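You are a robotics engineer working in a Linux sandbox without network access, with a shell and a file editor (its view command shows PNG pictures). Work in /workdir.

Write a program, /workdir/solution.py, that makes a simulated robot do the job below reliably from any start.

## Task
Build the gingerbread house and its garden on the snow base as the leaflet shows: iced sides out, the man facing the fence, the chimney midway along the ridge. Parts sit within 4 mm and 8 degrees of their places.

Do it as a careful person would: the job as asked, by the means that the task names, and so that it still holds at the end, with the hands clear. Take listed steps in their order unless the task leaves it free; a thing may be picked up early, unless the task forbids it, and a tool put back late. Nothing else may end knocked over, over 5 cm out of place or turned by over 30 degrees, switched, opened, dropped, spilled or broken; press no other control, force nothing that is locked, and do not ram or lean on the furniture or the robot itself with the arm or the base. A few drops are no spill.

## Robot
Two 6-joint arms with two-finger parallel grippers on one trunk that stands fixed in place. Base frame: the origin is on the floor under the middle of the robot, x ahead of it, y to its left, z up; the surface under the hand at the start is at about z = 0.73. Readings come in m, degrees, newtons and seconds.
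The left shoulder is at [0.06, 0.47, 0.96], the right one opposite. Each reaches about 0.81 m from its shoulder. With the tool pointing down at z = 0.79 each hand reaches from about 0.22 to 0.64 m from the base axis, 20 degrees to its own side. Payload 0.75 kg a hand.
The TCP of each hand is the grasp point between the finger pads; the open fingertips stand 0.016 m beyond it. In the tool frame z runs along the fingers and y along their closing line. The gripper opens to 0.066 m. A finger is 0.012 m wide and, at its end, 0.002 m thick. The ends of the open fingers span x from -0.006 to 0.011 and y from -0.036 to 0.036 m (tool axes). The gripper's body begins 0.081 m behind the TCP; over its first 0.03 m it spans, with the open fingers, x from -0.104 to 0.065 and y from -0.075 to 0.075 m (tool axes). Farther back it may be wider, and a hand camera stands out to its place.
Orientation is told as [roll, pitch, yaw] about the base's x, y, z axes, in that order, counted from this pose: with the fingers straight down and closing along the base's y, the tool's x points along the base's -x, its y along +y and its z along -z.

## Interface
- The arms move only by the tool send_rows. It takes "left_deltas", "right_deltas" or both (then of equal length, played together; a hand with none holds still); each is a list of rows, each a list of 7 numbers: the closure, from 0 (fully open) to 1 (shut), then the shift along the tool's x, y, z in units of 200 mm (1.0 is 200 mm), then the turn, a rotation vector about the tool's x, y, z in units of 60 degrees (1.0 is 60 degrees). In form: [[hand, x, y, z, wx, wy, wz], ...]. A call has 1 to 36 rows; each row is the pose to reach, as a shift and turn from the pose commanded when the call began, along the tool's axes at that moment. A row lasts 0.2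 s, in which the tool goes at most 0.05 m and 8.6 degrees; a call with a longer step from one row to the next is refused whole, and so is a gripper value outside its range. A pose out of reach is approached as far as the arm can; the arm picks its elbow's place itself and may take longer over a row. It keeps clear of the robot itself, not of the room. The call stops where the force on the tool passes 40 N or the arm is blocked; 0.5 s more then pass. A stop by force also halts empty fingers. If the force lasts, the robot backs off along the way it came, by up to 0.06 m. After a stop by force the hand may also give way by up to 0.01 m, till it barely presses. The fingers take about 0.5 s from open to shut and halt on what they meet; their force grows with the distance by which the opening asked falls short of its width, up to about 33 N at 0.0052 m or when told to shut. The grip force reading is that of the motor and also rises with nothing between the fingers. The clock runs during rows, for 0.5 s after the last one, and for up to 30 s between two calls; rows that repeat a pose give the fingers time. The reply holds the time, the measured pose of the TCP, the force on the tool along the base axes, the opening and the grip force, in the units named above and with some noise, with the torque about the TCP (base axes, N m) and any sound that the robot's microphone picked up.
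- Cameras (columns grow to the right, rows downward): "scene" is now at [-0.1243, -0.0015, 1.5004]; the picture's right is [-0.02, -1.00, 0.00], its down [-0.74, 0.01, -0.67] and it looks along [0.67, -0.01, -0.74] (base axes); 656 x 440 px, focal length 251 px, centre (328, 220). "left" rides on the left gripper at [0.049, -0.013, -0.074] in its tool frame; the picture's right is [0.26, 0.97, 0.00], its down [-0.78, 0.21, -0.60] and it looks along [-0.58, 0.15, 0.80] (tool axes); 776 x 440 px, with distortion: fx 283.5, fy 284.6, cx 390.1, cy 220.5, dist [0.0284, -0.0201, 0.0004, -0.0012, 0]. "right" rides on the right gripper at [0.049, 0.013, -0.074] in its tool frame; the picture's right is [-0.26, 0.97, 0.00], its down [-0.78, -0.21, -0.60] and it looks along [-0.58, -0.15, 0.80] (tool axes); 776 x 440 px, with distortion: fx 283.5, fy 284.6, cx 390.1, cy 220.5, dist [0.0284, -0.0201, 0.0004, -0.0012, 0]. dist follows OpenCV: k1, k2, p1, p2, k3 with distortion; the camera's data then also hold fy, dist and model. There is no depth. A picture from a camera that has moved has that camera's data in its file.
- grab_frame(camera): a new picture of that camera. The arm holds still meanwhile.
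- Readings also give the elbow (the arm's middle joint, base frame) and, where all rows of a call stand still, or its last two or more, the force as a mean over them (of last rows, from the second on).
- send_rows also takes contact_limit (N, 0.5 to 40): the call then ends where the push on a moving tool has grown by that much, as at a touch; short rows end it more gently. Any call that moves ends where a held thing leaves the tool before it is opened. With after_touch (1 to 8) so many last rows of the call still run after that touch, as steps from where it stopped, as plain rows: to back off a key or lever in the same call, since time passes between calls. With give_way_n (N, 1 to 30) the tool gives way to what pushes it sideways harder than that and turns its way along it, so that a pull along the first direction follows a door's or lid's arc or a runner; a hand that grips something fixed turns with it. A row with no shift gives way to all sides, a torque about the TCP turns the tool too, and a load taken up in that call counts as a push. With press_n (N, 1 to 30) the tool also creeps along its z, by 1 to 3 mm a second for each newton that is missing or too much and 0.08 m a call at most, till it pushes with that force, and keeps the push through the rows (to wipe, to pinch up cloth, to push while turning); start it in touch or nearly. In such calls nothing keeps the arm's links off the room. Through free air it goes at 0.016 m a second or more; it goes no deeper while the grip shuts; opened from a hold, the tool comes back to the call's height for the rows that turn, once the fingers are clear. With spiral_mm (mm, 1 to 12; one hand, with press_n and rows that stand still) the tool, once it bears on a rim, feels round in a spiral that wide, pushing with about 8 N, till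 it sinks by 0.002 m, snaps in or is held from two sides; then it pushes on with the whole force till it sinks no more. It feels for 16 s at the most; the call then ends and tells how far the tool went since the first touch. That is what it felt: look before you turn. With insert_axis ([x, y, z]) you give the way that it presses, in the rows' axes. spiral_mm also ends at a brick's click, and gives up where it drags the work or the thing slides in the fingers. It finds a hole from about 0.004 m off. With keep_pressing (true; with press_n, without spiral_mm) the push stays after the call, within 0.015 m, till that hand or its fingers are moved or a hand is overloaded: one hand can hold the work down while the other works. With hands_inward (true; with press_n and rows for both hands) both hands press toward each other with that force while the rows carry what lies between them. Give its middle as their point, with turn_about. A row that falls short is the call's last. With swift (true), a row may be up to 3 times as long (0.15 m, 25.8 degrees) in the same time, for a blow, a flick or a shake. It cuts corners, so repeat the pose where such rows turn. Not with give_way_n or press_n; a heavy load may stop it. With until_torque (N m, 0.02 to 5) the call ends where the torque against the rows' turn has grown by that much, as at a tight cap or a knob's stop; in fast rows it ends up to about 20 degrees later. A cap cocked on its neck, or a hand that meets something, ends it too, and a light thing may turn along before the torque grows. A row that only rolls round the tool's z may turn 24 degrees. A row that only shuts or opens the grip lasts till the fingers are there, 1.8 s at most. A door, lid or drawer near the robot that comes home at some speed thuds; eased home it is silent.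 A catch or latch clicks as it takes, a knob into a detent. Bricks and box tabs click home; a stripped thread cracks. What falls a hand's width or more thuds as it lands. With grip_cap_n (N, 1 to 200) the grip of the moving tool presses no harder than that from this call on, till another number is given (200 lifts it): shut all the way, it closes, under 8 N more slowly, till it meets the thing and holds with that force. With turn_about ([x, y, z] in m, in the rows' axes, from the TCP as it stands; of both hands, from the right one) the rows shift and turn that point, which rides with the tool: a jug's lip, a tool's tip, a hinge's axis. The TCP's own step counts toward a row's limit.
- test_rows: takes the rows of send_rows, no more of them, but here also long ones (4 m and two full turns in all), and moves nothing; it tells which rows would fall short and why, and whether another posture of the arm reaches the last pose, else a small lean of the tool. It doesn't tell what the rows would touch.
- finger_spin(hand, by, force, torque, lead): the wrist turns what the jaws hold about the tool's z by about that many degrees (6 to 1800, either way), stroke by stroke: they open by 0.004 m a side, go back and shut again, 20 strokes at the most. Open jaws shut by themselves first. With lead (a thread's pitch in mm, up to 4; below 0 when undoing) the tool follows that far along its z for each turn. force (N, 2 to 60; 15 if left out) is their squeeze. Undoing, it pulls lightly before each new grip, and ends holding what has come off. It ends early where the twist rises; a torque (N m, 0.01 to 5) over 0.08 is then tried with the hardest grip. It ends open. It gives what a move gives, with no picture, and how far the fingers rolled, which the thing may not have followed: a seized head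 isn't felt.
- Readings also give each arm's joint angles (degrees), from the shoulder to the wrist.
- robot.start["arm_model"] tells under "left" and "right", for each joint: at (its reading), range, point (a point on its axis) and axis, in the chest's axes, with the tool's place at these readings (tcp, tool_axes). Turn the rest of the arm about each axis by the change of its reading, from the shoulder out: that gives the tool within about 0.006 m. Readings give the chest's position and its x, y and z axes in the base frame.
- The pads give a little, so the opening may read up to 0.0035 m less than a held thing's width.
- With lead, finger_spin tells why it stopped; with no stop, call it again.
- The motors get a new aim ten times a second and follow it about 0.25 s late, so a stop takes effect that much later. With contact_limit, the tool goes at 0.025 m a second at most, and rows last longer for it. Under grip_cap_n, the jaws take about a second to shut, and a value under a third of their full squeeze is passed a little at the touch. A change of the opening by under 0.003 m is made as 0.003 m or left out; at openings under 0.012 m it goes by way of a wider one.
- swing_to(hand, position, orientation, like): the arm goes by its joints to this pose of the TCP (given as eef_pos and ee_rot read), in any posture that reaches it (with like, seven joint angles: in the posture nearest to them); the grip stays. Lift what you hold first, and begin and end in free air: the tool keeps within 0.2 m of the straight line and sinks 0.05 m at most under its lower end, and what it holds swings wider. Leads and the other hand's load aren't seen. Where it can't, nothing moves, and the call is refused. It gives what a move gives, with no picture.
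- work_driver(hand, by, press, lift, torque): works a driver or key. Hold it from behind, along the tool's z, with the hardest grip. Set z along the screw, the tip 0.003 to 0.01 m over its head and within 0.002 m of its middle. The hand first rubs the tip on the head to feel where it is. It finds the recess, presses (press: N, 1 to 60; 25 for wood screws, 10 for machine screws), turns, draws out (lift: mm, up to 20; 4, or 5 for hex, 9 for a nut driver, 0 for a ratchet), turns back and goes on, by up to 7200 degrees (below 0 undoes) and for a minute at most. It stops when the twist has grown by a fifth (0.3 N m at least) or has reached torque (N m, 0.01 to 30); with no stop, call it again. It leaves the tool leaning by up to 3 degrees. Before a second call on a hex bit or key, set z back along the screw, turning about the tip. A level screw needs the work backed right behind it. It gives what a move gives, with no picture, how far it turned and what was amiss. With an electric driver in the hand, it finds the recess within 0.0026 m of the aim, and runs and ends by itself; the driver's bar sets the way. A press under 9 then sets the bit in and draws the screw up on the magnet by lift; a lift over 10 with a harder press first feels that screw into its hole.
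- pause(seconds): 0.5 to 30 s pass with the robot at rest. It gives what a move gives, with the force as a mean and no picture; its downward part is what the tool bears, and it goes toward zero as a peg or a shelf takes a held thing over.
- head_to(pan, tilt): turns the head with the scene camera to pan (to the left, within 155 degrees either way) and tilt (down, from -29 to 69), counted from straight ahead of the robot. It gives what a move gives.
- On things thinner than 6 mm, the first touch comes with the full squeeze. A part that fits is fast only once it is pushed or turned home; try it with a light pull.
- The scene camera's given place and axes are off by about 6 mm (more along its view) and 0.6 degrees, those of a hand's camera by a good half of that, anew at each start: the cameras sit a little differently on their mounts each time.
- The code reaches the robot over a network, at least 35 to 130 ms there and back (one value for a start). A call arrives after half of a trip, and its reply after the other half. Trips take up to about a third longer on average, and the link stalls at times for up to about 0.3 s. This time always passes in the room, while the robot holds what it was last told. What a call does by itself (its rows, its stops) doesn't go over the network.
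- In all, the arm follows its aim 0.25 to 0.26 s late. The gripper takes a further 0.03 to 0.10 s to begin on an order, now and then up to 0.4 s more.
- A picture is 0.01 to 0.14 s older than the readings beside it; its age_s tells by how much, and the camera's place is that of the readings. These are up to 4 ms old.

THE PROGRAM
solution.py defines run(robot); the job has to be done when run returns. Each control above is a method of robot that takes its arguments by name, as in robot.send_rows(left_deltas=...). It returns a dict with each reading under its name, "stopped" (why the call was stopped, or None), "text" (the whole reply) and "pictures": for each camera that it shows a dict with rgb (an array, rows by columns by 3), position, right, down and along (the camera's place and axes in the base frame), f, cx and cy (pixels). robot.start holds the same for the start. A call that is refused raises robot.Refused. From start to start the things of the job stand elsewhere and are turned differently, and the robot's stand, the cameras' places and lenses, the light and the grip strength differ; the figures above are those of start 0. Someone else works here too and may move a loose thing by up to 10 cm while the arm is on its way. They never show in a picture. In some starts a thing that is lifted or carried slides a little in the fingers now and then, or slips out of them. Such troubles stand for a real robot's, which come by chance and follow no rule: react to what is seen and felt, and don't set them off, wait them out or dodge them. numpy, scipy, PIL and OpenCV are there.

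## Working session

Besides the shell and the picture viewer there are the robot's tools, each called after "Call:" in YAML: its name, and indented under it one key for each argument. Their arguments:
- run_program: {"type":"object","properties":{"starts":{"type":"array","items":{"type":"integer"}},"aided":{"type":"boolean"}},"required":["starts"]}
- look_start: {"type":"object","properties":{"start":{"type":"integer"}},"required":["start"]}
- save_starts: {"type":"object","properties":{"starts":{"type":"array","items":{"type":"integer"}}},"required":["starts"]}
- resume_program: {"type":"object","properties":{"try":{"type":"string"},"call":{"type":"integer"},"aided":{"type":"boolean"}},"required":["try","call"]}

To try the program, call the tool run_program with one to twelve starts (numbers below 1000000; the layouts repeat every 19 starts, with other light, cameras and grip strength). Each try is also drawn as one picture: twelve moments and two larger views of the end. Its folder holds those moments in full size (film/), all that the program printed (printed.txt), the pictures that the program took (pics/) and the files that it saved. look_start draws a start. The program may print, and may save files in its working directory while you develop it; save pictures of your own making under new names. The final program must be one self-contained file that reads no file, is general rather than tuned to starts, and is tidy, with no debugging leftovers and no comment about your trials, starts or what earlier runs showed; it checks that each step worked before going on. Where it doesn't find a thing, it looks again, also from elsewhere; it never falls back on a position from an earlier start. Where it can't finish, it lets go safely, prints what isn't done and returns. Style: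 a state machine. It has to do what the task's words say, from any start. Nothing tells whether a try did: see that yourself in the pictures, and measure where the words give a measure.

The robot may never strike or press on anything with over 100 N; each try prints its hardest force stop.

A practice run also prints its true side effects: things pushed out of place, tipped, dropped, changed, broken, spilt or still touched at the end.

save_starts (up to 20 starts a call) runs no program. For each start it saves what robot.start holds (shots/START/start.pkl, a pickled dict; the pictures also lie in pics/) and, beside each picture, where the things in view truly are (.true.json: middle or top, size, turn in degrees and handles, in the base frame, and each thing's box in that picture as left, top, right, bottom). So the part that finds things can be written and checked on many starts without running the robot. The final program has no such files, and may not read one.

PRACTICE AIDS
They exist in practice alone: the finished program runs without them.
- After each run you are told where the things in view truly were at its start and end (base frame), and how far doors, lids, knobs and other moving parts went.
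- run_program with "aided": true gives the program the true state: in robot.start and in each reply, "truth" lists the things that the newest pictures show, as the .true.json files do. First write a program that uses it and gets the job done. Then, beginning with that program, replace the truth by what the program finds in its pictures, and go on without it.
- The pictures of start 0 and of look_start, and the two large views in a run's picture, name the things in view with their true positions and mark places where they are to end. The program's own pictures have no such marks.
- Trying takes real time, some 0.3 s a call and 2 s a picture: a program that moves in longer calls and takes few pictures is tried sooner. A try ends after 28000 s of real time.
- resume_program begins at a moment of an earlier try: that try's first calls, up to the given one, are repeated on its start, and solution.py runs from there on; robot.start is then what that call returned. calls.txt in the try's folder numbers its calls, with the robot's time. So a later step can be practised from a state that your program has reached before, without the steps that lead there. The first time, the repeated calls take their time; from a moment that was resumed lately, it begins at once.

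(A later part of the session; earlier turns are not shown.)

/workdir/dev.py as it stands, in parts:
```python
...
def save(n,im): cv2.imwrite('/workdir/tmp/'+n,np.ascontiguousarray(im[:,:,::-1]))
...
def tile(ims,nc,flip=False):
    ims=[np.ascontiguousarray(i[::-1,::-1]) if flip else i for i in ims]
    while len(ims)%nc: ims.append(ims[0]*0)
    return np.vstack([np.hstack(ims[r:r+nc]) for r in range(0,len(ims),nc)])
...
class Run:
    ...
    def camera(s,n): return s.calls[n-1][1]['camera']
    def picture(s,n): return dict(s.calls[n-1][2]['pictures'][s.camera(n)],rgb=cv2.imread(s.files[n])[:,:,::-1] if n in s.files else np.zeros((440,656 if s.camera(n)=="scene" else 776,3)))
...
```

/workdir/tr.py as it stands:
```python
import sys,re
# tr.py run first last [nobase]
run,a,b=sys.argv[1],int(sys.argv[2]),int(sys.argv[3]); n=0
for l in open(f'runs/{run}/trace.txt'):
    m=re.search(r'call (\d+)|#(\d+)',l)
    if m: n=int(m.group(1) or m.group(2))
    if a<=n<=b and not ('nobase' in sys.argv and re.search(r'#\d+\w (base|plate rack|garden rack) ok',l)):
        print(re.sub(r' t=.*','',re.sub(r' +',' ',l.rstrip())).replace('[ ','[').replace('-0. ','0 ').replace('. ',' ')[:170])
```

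```bash
cd /workdir && ls runs/019_start2 && ls runs/019_start2/pics | wc -l && python3 tr.py 019_start2 0 70 nobase | grep "lollipop\|seat\|RESULT" | grep -v "^[A-Z]" | cut -c1-130 | head -30
```

```text
calls.txt
film
film.png
log.pkl
pics
printed.txt
solution.py
trace.txt
64
 identify lollipop near [652.7 -206.2 738.8] e22 [630.2 -251.4 770.4] [0.3 -0.7 10 ] true [629 -316 772.] -90.0 0
 identify lollipop near [630.6 -320.2 778.8] e22 [630.8 -316.1 772 ] [0.6 -0.1 10 ] true [629 -316 772.] -90.0 0
 lollipop ok | #22r e11 q0.77 s16 z0.6 d1.4/1.0
 lollipop ok | #24r e16 q0.74 s24 z1.2 d0.7/1.3
 lollipop ok | #29r e26 q0.85 s39 z2.2 d2.7/1.9
 lollipop ok | #34l e2 q0.66 s12 z3.2 d2.1/0.5 | #35r e29 q0.93 s31 z1.3 d0.7/0.8
 lollipop ok | #34l e6 q0.71 s12 z2.1 d1.8/1.4 | #35r e25 q0.92 s31 z0.2 d0.1/1.4
 lollipop ok | #37l e4 q0.61 s9 z1.3 d0.5/0.9 | #38r e21 q0.77 s29 z0.5 d0.1/0.9
 seat #39 [0.2 -1.1 14.5 0 -0.1 -0.1] [0.5, 2.1, 0.4]
 seat #40 [-0.7 0.5 13.1 0.1 -0.1 -0.1] [4.9, 9.3, -2.6]
 seat #41 [-2 0 16 0.2 0.1 0 ] [-0.2, -0.2, -2.0]
 seat #41 [-2 0 16 0.2 0.1 0 ] [-0.2, -0.2, -2.0]
 seat #42 [-1.9 -3.9 12.3 -1 -0.2 -0.1] [-1.1, -3.7, 5.1]
 seat #43 [-1 -4.7 12.3 -1 0 -0.3] [-3.5, -6.1, 6.1]
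 seat #44 [0.3 -4.6 11.9 -1 -0.3 0.1] [-1.8, -1.8, 6.0]
 lollipop ok | #45l e8 q0.81 s8 z1.2 d0.6/0.8 | #46r e20 q0.74 s29 z0.9 d0.2/0.5
 seat #46 [0.2 -4.6 12.5 -1.2 -0.3 -0.6]
 lollipop ok | #48l e10 q0.87 s9 z1.3 d0.3/0.8 | #49r e21 q0.76 s29 z0.5 d0.2/0.4
 seat #50 [-1.3 1.1 14.7 0.2 0.2 -0.2] [-2.9, -7.0, 1.3]
 seat #51 [0.3 -1.1 14.6 -0.1 -0.2 0.3] [-2.8, -6.5, 1.2]
 seat #52 [-0.3 -1 13.3 -0.1 -0.3 -0.2] [1.2, 2.3, 1.8]
 seat #52 [-0.3 -1 13.3 -0.1 -0.3 -0.2] [1.2, 2.3, 1.8]
 seat #53 [0.7 0.8 2.9 0.1 0.2 0 ] [1.0, 1.0, 0.1]
 seat #54 [0.9 -0.7 0.8 -0.3 0 0.1] [-2.5, -3.0, 4.5]
 seat #55 [0.3 -1.5 0.9 -0.2 0.2 0.1] [-0.4, -0.8, 3.0]
 lollipop ok | #56l e3 q0.59 s6 z0.3 d0.2/0.5 | #57r e19 q0.77 s23 z1.2 d0.2/0.5
 seat #57 [0.4 -1.4 1 0.1 0.1 -0.2]
 lollipop ok | #59l e3 q0.61 s6 z0.6 d0.1/0.2 | #60r e21 q0.80 s24 z0.6 d0.2/0.2
 lollipop ok | #62l e2 q0.54 s6 z0.4 d0.1/0.2 | #63r e22 q0.82 s24 z0.6 d0.2/0.2
 lollipop ok | #65l e3 q0.60 s6 z0.8 d0.2/0.2 | #66r e20 q0.79 s25 z0.5 d0.2/0.1
```

```bash
cd /workdir && cat > crop.py <<'EOF'
"""crop.py RUN n1,n2 name [half] [scale] [cols]: raw and overlaid crops round a thing's match -> tmp/m.png"""
import sys; from dev import *
r=Run(sys.argv[1]); half=int(sys.argv[4]) if len(sys.argv)>4 else 60; k=float(sys.argv[5]) if len(sys.argv)>5 else 3; ims=[]
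for n in map(int,sys.argv[2].split(',')):
    os_=[o for o in r.obs if o['n']==n and sys.argv[3] in o['name']]; o=os_[-1]; px=o['px'].astype(float); c=(px.min(0)+px.max(0))/2
    rgb=r.picture(n)['rgb']; M=np.array([[k,0,k*(half-c[0])],[0,k,k*(half-c[1])]]); im=cv2.warpAffine(np.ascontiguousarray(rgb),M,(int(2*half*k),)*2,flags=cv2.INTER_CUBIC)
    im=(255*(im/255.)**0.8).astype(np.uint8); ov=im.copy()
    for o in [x for x in r.obs if x['n']==n and (x is o or x['name']!=o['name'])]:
        fit=o['fit'] if o['fit'] is not None and len(o['fit'])==len(o['px']) else np.zeros(len(o['px']),bool)
        for p,g in zip(o['px'].astype(float),fit): cv2.circle(ov,tuple(int(v) for v in np.rint((M@np.r_[p,1])*8)),10,(0,255,0) if g else (255,0,255),-1,cv2.LINE_AA,3)
    if r.camera(n)!='scene': im,ov=(np.ascontiguousarray(a[::-1,::-1]) for a in (im,ov))
    cv2.putText(im,str(n),(5,18),0,0.55,(255,255,0),1); ims+=[im,ov] if 'raw' not in sys.argv else [im]
save('m.png',tile(ims,int(sys.argv[6]) if len(sys.argv)>6 else 4))
EOF
python3 crop.py 019_start2 48,49,65,66 lollipop 80 2.2
```

```text
(no output)
```

View /workdir/tmp/m.png

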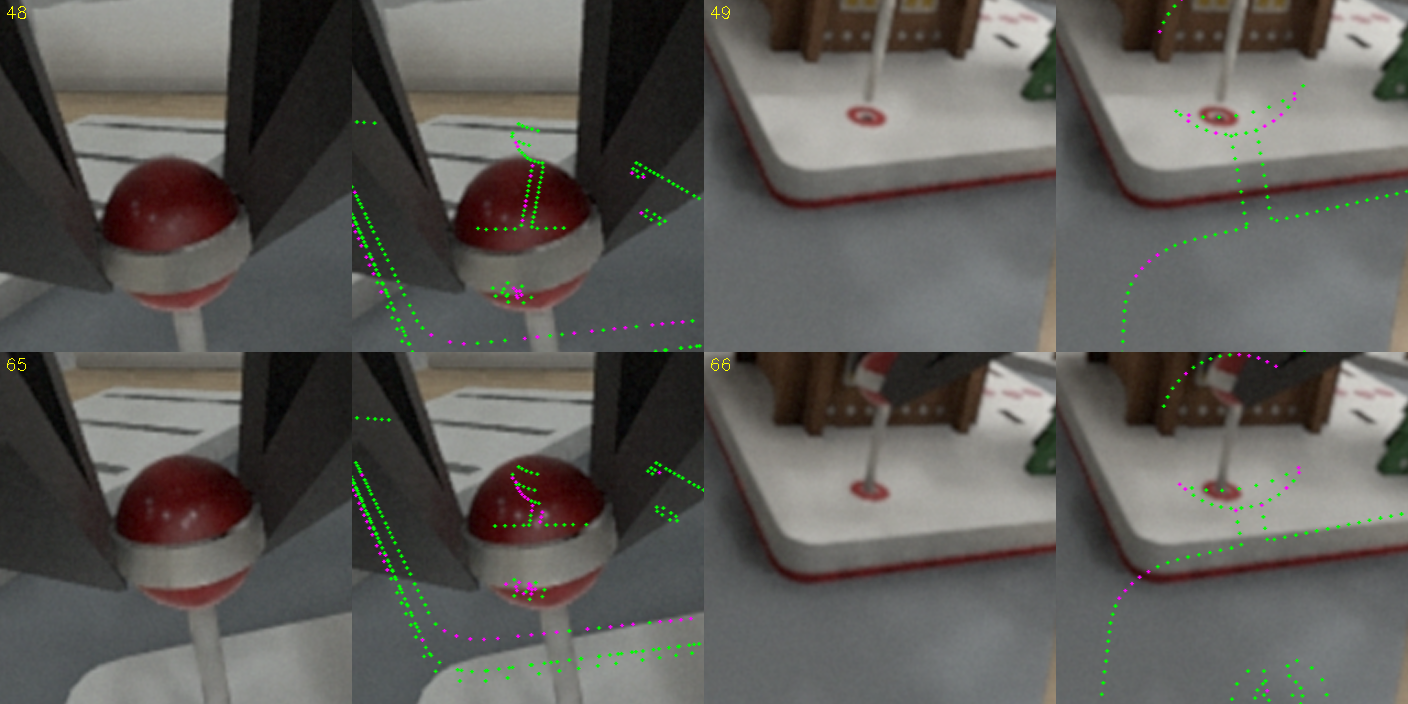

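```bash
cd /workdir && ls && wc -l src/* && ls -d runs/* tries/* 2>/dev/null | tail -20; cat build.sh
```

```text
build.sh
crop.py
dev.py
dump.py
exp
mont.py
old
pics
res.py
runs
shots
show.py
solution.py
src
start0
sub.py
tmp
tr.py
   157 src/a_geometry.py
   317 src/b_shapes.py
   308 src/c_vision.py
    91 src/d_belief.py
   234 src/e_world.py
   171 src/f_motion.py
   558 src/g_planning.py
   498 src/h_builder.py
   171 src/z_dev.py
  2505 total
runs/013_start8
runs/014_start2
runs/015_start2
runs/015_start8
runs/016_start0
runs/016_start1
runs/016_start13
runs/016_start17
runs/016_start2
runs/016_start4
runs/016_start7
runs/016_start8
runs/017_start2
runs/018_start0
runs/018_start1
runs/018_start17
runs/018_start2
runs/018_start4
runs/018_start8
runs/019_start2
#!/bin/sh
# build.sh [final] [extra file]
cd /workdir
if [ "$1" = final ]; then cat src/[a-y]_*.py > solution.py; else cat src/[a-z]_*.py $1 > solution.py; fi
python3 -c "import solution"
```

```bash
cd /workdir && cat src/a_geometry.py src/b_shapes.py
```

```text
"""Builds the gingerbread house and its garden on the snow base.

Lengths are in millimetres and poses are 4x4 matrices. A twist is a shift followed by a
rotation vector, in the axes of the frame that it moves.
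"""
from collections import Counter
from contextlib import suppress
from itertools import product
from types import SimpleNamespace

import cv2
import numpy as np
from scipy.spatial import ConvexHull
from scipy.spatial.transform import Rotation

# ---------------------------------------------------------------- geometry

X, Y, Z = np.eye(3)
HANDS = ("left", "right")


def pose(rotation=np.eye(3), position=(0, 0, 0)):
    m = np.eye(4)
    m[:3, :3], m[:3, 3] = rotation, position
    return m


def shift(x=0.0, y=0.0, z=0.0):
    return pose(position=(x, y, z))


def spin(vector):
    return cv2.Rodrigues(np.array(vector, float))[0]


def turn(axis, degrees):
    return pose(spin(np.radians(degrees) * np.asarray(axis, float)))


def turn_about(point, axis, degrees):
    return shift(*point) @ turn(axis, degrees) @ shift(*-np.asarray(point, float))


def inverse(m):
    return pose(m[:3, :3].T, -m[:3, :3].T @ m[:3, 3])


def carry(m, points):
    return np.asarray(points, float) @ m[:3, :3].T + m[:3, 3]


def from_twist(twist):
    return pose(spin(twist[3:]), twist[:3])


def to_twist(m):
    return np.r_[m[:3, 3], Rotation.from_matrix(m[:3, :3]).as_rotvec()]


def adjoint(m):
    out = np.kron(np.eye(2), m[:3, :3])
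    out[:3, 3:] = np.cross(m[:3, 3], m[:3, :3].T).T
    return out


def blend(a, b, share):
    return a @ from_twist(share * to_twist(inverse(a) @ b))


def gap(a, b):
    """Distance and angle (degrees) between two poses."""
    twist = to_twist(inverse(a) @ b)
    return np.linalg.norm(twist[:3]), np.degrees(np.linalg.norm(twist[3:]))


def heading(m):
    return np.degrees(np.arctan2(m[1, 0], m[0, 0]))


def wrap(degrees):
    return (degrees + 180) % 360 - 180


def unit(vectors):
    return vectors / np.maximum(np.linalg.norm(vectors, axis=-1, keepdims=True), 1e-9)


def spread(shifts, turns):
    """Covariance of a twist from standard deviations in millimetres and degrees."""
    return np.diag(np.r_[np.broadcast_to(shifts, 3), np.radians(np.broadcast_to(turns, 3))] ** 2)


def about(place, doubt):
    """A twist's covariance that is given about a point or in a frame, in the outer frame."""
    change = adjoint(shift(*place) if np.ndim(place) == 1 else place)
    return change @ doubt @ change.T


# ---------------------------------------------------------------- the arms' kinematics

SHOULDER = {"left": np.array([60.0, 470, 960]), "right": np.array([60.0, -470, 960])}
JOINT_SIGNS = {"left": np.array([-1, 1, 1, -1, 1, -1]), "right": np.ones(6)}
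UPPER_ARM, FOREARM, WRIST_TO_TCP = np.array([59.55, 0, 300]), 300.0, 199.7
JOINT_LOW = np.radians([-120, -100, 22, -165, 14, -170])
JOINT_HIGH = np.radians([120, 68, 165, 165, 122, 170])
FINGERS_DOWN = np.diag([-1.0, 1, -1])
FULL_OPENING = 66.0


def chain(hand, q):
    """The tool's pose, and a point on and the direction of each joint's axis."""
    frames = [spin(Z * q[0])]
    for axis, angle in zip((Y, Y, Z, Y, Z), q[1:]):
        frames.append(frames[-1] @ spin(axis * angle))
    elbow = SHOULDER[hand] + frames[1] @ UPPER_ARM
    wrist = elbow + frames[2][:, 2] * FOREARM
    points = np.array([SHOULDER[hand]] * 2 + [elbow] + [wrist] * 3)
    axes = np.array([frame[:, k] for frame, k in zip(frames, (2, 1, 1, 2, 1, 2))])
    return pose(frames[5], wrist + frames[5][:, 2] * WRIST_TO_TCP), points, axes


def forward(hand, q):
    return chain(hand, q)[0]


def joint_twists(hand, q):
    """The twist of the tool, in the room's axes, for a unit turn of each joint."""
    _, points, axes = chain(hand, q)
    return np.r_[np.cross(points, axes).T, axes.T]


def backward(hand, tool):
    """The joint angles for a pose of the tool, or None beyond the arm's length."""
    wrist = tool[:3, 3] - tool[:3, 2] * WRIST_TO_TCP - SHOULDER[hand]
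    upper, kink = np.linalg.norm(UPPER_ARM), np.arctan2(UPPER_ARM[0], UPPER_ARM[2])
    cosine = (wrist @ wrist - upper ** 2 - FOREARM ** 2) / (2 * upper * FOREARM)
    if abs(cosine) > 1:
        return None
    bend, waist = np.arccos(cosine), np.arctan2(wrist[1], wrist[0])
    lift = (np.arctan2(np.hypot(*wrist[:2]), wrist[2]) - kink
            - np.arctan2(FOREARM * np.sin(bend), upper + FOREARM * cosine))
    rest = (spin(Z * waist) @ spin(Y * (lift + bend + kink))).T @ tool[:3, :3]
    return np.array([waist, lift, bend + kink, np.arctan2(rest[1, 2], rest[0, 2]),
                     np.arccos(np.clip(rest[2, 2], -1, 1)), np.arctan2(rest[2, 1], -rest[2, 0])])


def joint_margin(q):
    """Degrees left to the nearest end of a joint's working range."""
    return -np.inf if q is None else np.degrees(min((q - JOINT_LOW).min(), (JOINT_HIGH - q).min()))


def camera_mount(hand):
    s = 1 if hand == "left" else -1
    axes = [[0.256 * s, -0.776, -0.5764], [0.9667, 0.2056 * s, 0.1527 * s], [0, -0.5963, 0.8028]]
    return pose(Rotation.from_matrix(axes).as_matrix(), (48.5, -12.8 * s, -73.9))


# ---------------------------------------------------------------- shapes

WOOD, MAT, WHITE, SHADE, SLOT, BROWN, GREEN, RED, PINK, YELLOW, BLACK = range(11)
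PALETTE = np.array([(145, 120, 85), (85, 92, 100), (165, 165, 162), (115, 115, 113), (60, 58, 58),
                    (115, 68, 42), (48, 92, 46), (130, 25, 32), (150, 105, 122), (170, 130, 35),
                    (28, 28, 28)], np.float32)


def rectangle(x, y, width, height):
    return np.array([(-1, -1), (1, -1), (1, 1), (-1, 1)]) * (width / 2, height / 2) + (x, y)


def arc(x, y, radius, first, last, count=9):
    angles = np.radians(np.linspace(first, last, count))
    return np.c_[np.cos(angles), np.sin(angles)] * radius + (x, y)


def disc(x, y, radius, count=16):
    return arc(x, y, radius, 0, 360, count + 1)[:-1]


def stroke(line, width):
    line = np.array(line, float)
    side = unit(np.gradient(line, axis=0)) @ [[0, 1], [-1, 0]] * width / 2
    return np.r_[line + side, (line - side)[::-1]]


def mirrored(*pieces):
    """An outline from its right half, given from the bottom to the top."""
    half = np.vstack(pieces)
    return np.r_[half, (half * (-1, 1))[half[:, 0] > 1e-6][::-1]]


def along_ring(ring, step):
    """Evenly spaced points and tangents along a closed outline."""
    points, tangents = [], []
    for a, b in zip(ring, np.roll(ring, -1, axis=0)):
        count = max(1, round(np.linalg.norm(b - a) / step))
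        points += [a + (b - a) * (k + 0.5) / count for k in range(count)]
        tangents += [(b - a) / count] * count
    return np.array(points), np.array(tangents)


def lifted(points, height):
    return np.c_[points, np.full(len(points), height)]


class Slab:
    """An outline with holes, extruded along z, with coloured marks on its upper face."""

    def __init__(self, outline, low, high, colour, holes=(), marks=(), both_faces=False,
                 flank=None, step=2.0):
        rings = [np.array(ring, float) for ring in (outline, *holes)]
        self.low, self.high, self.grain = low, high, step / 8
        self.corners = np.vstack(rings)
        self.sides = np.vstack([np.roll(ring, -1, axis=0) - ring for ring in rings])
        self.flanks = np.full(len(self.corners), colour if flank is None else SLOT)
        self.flanks[:len(rings[0])] = colour if flank is None else flank
        self.box = np.array([[*self.corners.min(0), low], [*self.corners.max(0), high]])
        blank = np.full(self.cell(self.box[1, :2])[::-1] + 3, -1, np.int16)
        voids = [(-1, hole) for hole in holes]
        self.upper = self.painted(blank, [(colour, outline), *marks, *voids])
        self.lower = self.upper if both_faces else self.painted(blank, [(colour, outline), *voids])
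        self.lines = []
        for ring in rings:
            self.add_line(ring, step, (low, high), False)
        for _, ring in marks:
            self.add_line(np.array(ring, float), step, (low, high)[not both_faces:], True)
        before = np.vstack([ring - np.roll(ring, 1, axis=0) for ring in rings])
        self.joints = np.stack([before, self.sides])
        self.levels = np.linspace(low, high, 2 * max(2, round((high - low) / step)) + 1)[1::2]

    def cell(self, points):
        return np.rint((points - self.box[0, :2]) / self.grain).astype(int) + 1

    def painted(self, blank, shapes):
        paint = blank.copy()
        for colour, ring in shapes:
            cells = (np.array(ring) - self.box[0, :2]) / self.grain + 1
            cv2.fillPoly(paint, [np.rint(cells * 16).astype(np.int32)], int(colour), shift=4)
        return paint

    def add_line(self, ring, step, heights, is_mark):
        points, tangents = along_ring(ring, step)
        self.lines += [(lifted(points, h), lifted(tangents, 0), is_mark) for h in heights]

    def edges(self, eye):
        """Points and tangents of the edges that may show from the eye."""
        found = []
        for points, tangents, is_mark in self.lines:
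            steep = np.abs(unit(eye - points)[:, 2]) > (0.3 if is_mark else -1)
            found.append((points[steep], tangents[steep]))
        sight = self.corners - eye[:2]
        facing = self.joints[..., 0] * sight[:, 1] - self.joints[..., 1] * sight[:, 0]
        rims = self.corners[facing[0] * facing[1] < 0]
        rise = np.tile(Z * (self.high - self.low) / len(self.levels), (len(rims), 1))
        found += [(lifted(rims, level), rise) for level in self.levels]
        return [np.vstack(column) for column in zip(*found)]

    def colour_at(self, paint, points):
        cells = np.clip(self.cell(points), 0, np.array(paint.shape[::-1]) - 1)
        return paint[cells[:, 1], cells[:, 0]]

    def hit(self, eye, rays):
        """How far along each ray the slab is met (or infinity), and its colour there."""
        depth, colour = np.full(len(rays), np.inf), np.zeros(len(rays), int)
        ends = (self.box - eye)[:, None] / np.where(np.abs(rays) < 1e-9, 1e-9, rays)
        enter, leave = ends.min(0), ends.max(0)
        near = np.flatnonzero((enter.max(1) <= leave.min(1)) & (leave.min(1) > 0))
        if len(near):
            flat, first, last = rays[near, :2], enter[near, 2], leave[near, 2]
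            face = self.colour_at(self.upper if eye[2] > self.low else self.lower,
                                  eye[:2] + flat * np.clip(first, -1e5, 1e5)[:, None])
            on_face = (face >= 0) & (first > 0)
            offset, sides = self.corners - eye[:2], self.sides
            slant = flat[:, :1] * sides[:, 1] - flat[:, 1:] * sides[:, 0] + 1e-12
            reach = (offset[:, 0] * sides[:, 1] - offset[:, 1] * sides[:, 0]) / slant
            share = (offset[:, 0] * flat[:, 1:] - offset[:, 1] * flat[:, :1]) / slant
            reach[(share < 0) | (share > 1) | (reach < np.maximum(first, 0)[:, None])
                  | (reach > last[:, None])] = np.inf
            depth[near] = np.where(on_face, first, reach.min(1))
            colour[near] = np.where(on_face, face, self.flanks[reach.argmin(1)])
        return depth, colour

    def cloud(self, step):
        """Points along the rims."""
        rim = np.vstack([corner + side * share for corner, side in zip(self.corners, self.sides)
                         for share in np.arange(0, 1, step / np.linalg.norm(side))])
        return np.vstack([lifted(rim, self.low), lifted(rim, self.high)]
                         + [lifted(self.corners, level) for level in self.levels[1::3]])


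class Ball:
    def __init__(self, radius, colour):
        self.radius, self.colour = radius, colour

    def edges(self, eye):
        toward, sine = unit(eye), self.radius / np.linalg.norm(eye)
        axes = np.linalg.svd(toward[None])[2][1:]
        points, tangents = along_ring(disc(0, 0, self.radius * np.sqrt(1 - sine ** 2), 48), 9)
        return points @ axes + toward * self.radius * sine, tangents @ axes

    def hit(self, eye, rays):
        square = (rays ** 2).sum(1)
        middle = -(rays @ eye) / square
        half = middle ** 2 - (eye @ eye - self.radius ** 2) / square
        depth = np.where((half > 0) & (middle > 0), middle - np.sqrt(np.abs(half)), np.inf)
        return depth, np.full(len(rays), self.colour)

    def cloud(self, step):
        grid = np.mgrid[-2:3, -2:3, -2:3].reshape(3, -1).T
        return unit(grid[np.abs(grid).max(1) == 2]) * self.radius


class Hull:
    """A convex solid. Seen by a camera, it is a piece of a gripper."""

    def __init__(self, points):
        hull = ConvexHull(np.array(points, float))
        self.corners = hull.points[hull.vertices]
        self.planes = np.unique(hull.equations.round(4), axis=0)
        ends = hull.points[hull.simplices]
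        along = [ends + share * (np.roll(ends, 1, axis=1) - ends) for share in (0, 0.25, 0.5, 0.75)]
        self.skin = hull.points if len(points) > 30 else np.unique(np.reshape(along, (-1, 3)).round(1), axis=0)

    def hit(self, eye, rays):
        slope = rays @ self.planes[:, :3].T + 1e-12
        reach = -(self.planes[:, :3] @ eye + self.planes[:, 3]) / slope
        enter = np.where(slope < 0, reach, -np.inf).max(1)
        leave = np.where(slope > 0, reach, np.inf).min(1)
        return np.where((enter < leave) & (enter > 0), enter, np.inf), np.full(len(rays), BLACK)

    def distance(self, points):
        return (points @ self.planes[:, :3].T + self.planes[:, 3]).max(1)


def section(z, xs, ys):
    return [(x, y, z) for x in xs for y in ys]


def block(xs, ys, zs):
    return Hull(section(zs[0], xs, ys) + section(zs[1], xs, ys))


def finger(side):
    cuts = [section(z, xs, side * np.array(ys)) for z, xs, ys in (
        (16, (-1.5, 8.9), (0.1, 0.9)), (-25, (-15.5, 16.6), (3.5, 19.6)),
        (-42, (-27, 29), (4.9, 27)), (-58, (-27, 29), (6, 27)), (-80, (-20, 20), (8, 27)))]
    return [Hull(cuts[0] + cuts[1]), Hull(sum(cuts[1:], []))]


class FingerTip(Hull):
    """A finger's end with its three sharp edges, by which a hand's camera is calibrated."""

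    def __init__(self, side, opening):
        near = np.array([8.86, side * (opening / 2 + 0.2), 16])
        far = np.array([-1.51, side * (opening / 2 + 0.07), 16])
        outer, inner = np.array([0.187, side * 0.469, -1]), np.array([-0.334, side * 0.085, -1])
        super().__init__([near, far, near + 50 * outer, far + 50 * inner, near + (9, side * 4.3, -50)])
        runs = ((near, outer, range(3, 25)), (far, inner, range(2, 36)), (near, (far - near) / 10, range(2, 9)))
        self.points = np.array([start + k * way for start, way, steps in runs for k in steps])
        self.tangents = np.array([way for _, way, steps in runs for _ in steps])

    def edges(self, eye):
        return self.points, self.tangents


FINGERS = {side: finger(side) for side in (-1, 1)}
PALM = [block((-22, 20), (-76, 76), (-105, -76)), block((-38, 30), (-30, 30), (-140, -80)),
        block((20, 68), (-36, 36), (-105, -68)), block((-120, -38), (-25, 25), (-142, -88)),
        block((-36, 36), (-36, 36), (-235, -140))]
ARM = [block((-32, 32), (-32, 32), (-200, 20)), block((-28, 28), (-54, 54), (-330, -190))]
PLATFORM = [block((-100, 180), (-600, 600), (700, 836))]

# A plate's x runs across it, its y up and its z out of the iced face.


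def plate(outline, colour=BROWN, **details):
    return [Slab(outline, -3, 3, colour, **details)]


def tab(half):
    return [(half - 2, -11), (half, -7), (half, 0)]


def wall_shape():
    outline = mirrored(tab(26), [(56, 0), (56, 66), (46.2, 66), (44.2, 62), (44.2, 33), (35.8, 33),
                                 (35.8, 62), (33.8, 66)])
    marks = [(WHITE, disc(x, 8.7, 2, 8)) for x in range(-30, 31, 10)]
    for x in (-16, 16):
        marks.append((WHITE, rectangle(x, 34, 20, 24)))
        marks += [(YELLOW, rectangle(x + a, 34 + b, 7, 9)) for a in (-4.5, 4.5) for b in (-5.5, 5.5)]
    return plate(outline, marks=marks)


def gable_shape(front):
    down, out = np.array([1, -1]) / np.sqrt(2), np.array([1, 1]) / np.sqrt(2)
    peg = [(0, 118) + a * down + b * out
           for a, b in ((57, 0), (57, 6), (55, 10), (39, 10), (37, 6), (37, 0))]
    door = [arc(0, 31, 14, 90, 0, 7), [(14, 0)]] if front else []
    outline = mirrored(*door, [(38.8, 0), (40.8, 4), (40.8, 33), (49.2, 33), (49.2, 4), (51.2, 0),
                               (60, 0), (60, 58)], peg, [(0, 118)])
    marks = [(WHITE, stroke([(s * 35.5, 75), (0, 110)], 2.6)) for s in (-1, 1)]
    if front:
        marks.append((WHITE, stroke(np.vstack([(17.3, 3), arc(0, 31, 17.3, 0, 180, 13), (-17.3, 3)]), 2.4)))
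        marks.append((RED, mirrored([(0, 64.3), (3, 68)], arc(5.5, 78, 5.6, -40, 140, 7), [(0, 79.5)])))
        marks += [(GREEN, disc(x, y, 3.2, 8)) for x in (-28, 28) for y in (11, 25, 39, 53)]
    else:
        marks += [(WHITE, disc(0, 72, 13, 24)), (YELLOW, disc(0, 72, 11, 24)),
                  (WHITE, rectangle(0, 72, 24, 2.2)), (WHITE, rectangle(0, 72, 2.2, 24))]
    return plate(outline, marks=marks, both_faces=not front)


def roof_shape():
    holes = [rectangle(x, 45, 8.4, 21.6) for x in (-40, 40)]
    marks = [(RED, disc(x, 76, 3.5, 10)) for x in (-48, -34, 34, 48)]
    for row in range(4):
        marks += [(WHITE, stroke(arc(x, 66 - 16 * row, 9, 180, 360), 2))
                  for x in (range(-45, 46, 18) if row % 2 else range(-36, 37, 18))]
    return plate(rectangle(0, 46, 116, 92), holes=holes, marks=marks)


def tree_shape(forked):
    tiers = [(28, 0), (28, 3), (17.5, 21), (21.5, 21), (11.5, 40), (15, 40)]
    marks = [(WHITE, disc(s * x, y, 2.2, 8)) for s in (-1, 1) for x, y in ((18, 7), (12, 27), (9, 45))]
    if forked:
        outline = mirrored(tab(14), tiers, [(8, 55), (6, 55), (4.2, 51), (4.2, 28)])
    else:
        outline = mirrored([(4.2, 28.5), (4.2, 4), (6.2, 0)], tiers, [(0, 72)])
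        marks.append((YELLOW, disc(0, 58, 3, 10)))
    return plate(outline, GREEN, marks=marks, both_faces=True)


def man_shape():
    outline = mirrored(tab(9), [(14, 0), (14, 8), (9, 17), (9, 27)], arc(14.5, 32, 5, -90, 90, 5),
                       [(7, 37)], arc(0, 46.5, 9.5, -50, 90, 8))
    marks = [(WHITE, rectangle(x, 32, 2, 8)) for x in (-14, 14)]
    marks += [(RED, disc(0, y, 2.2, 8)) for y in (23.5, 32)]
    marks += [(WHITE, disc(x, 50, 1.5, 8)) for x in (-3.5, 3.5)]
    marks.append((WHITE, stroke(arc(0, 46.8, 5.2, 205, 335, 6), 1.7)))
    return plate(outline, marks=marks)


def fence_shape():
    outline = mirrored(tab(22), [(32.5, 0)], [(32.5 - 6.5 * k, (26, 33)[k % 2]) for k in range(6)])
    marks = [(WHITE, rectangle(x, 16.2, 3.3, 25.5)) for x in range(-26, 27, 13)]
    return plate(outline, marks=marks + [(WHITE, rectangle(0, 16, 61, 3.3))])


def chimney_shape():
    joints = [(0, 39.7, 30, 3.6), (0, 30.8, 30, 1.8), (0, 21.8, 30, 1.8), (0, 26, 1.8, 9),
              (-8, 35, 1.8, 9), (8, 35, 1.8, 9)]
    return [Slab(mirrored([(0, 13), (13, 0), (16, 0), (16, 42)]), -12, 12, BROWN,
                 marks=[(WHITE, rectangle(*joint)) for joint in joints], both_faces=True)]


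def lollipop_shape():
    """Its origin is the middle of the ball and its stick runs along -z."""
    return [Ball(11, RED), Slab(disc(0, 0, 11.5, 32), -3, 3, WHITE), Slab(disc(0, 0, 2), -58, -10, WHITE)]


def base_shape():
    outline = mirrored(arc(123, -97, 15, -90, 0, 6), arc(123, 97, 15, 0, 90, 6))
    holes, marks = [rectangle(-36, -52, 19.6, 8)], []
    for s in (-1, 1):
        holes += [rectangle(s * 45, 35, 8, 53.6), rectangle(s * 102, -40, 29.6, 8),
                  rectangle(s * 56, -95, 45.6, 8), disc(s * 108, 70, 2.7, 8)]
        marks += [(RED, disc(s * 108, 70, 8)), (WHITE, disc(s * 108, 70, 4))]
    marks += [(PINK, disc(2 * (-1) ** k, -22 - 19 * k, 7)) for k in range(5)]
    return [Slab(outline, -12, 0, WHITE, holes, marks, flank=SHADE, step=2.5),
            Slab(outline, -16, -12, RED, step=4)]


def rack_shape(length, width, slots):
    return [Slab(rectangle(0, 0, length, width), -14, 0, WHITE, slots, flank=SHADE, step=3)]
```

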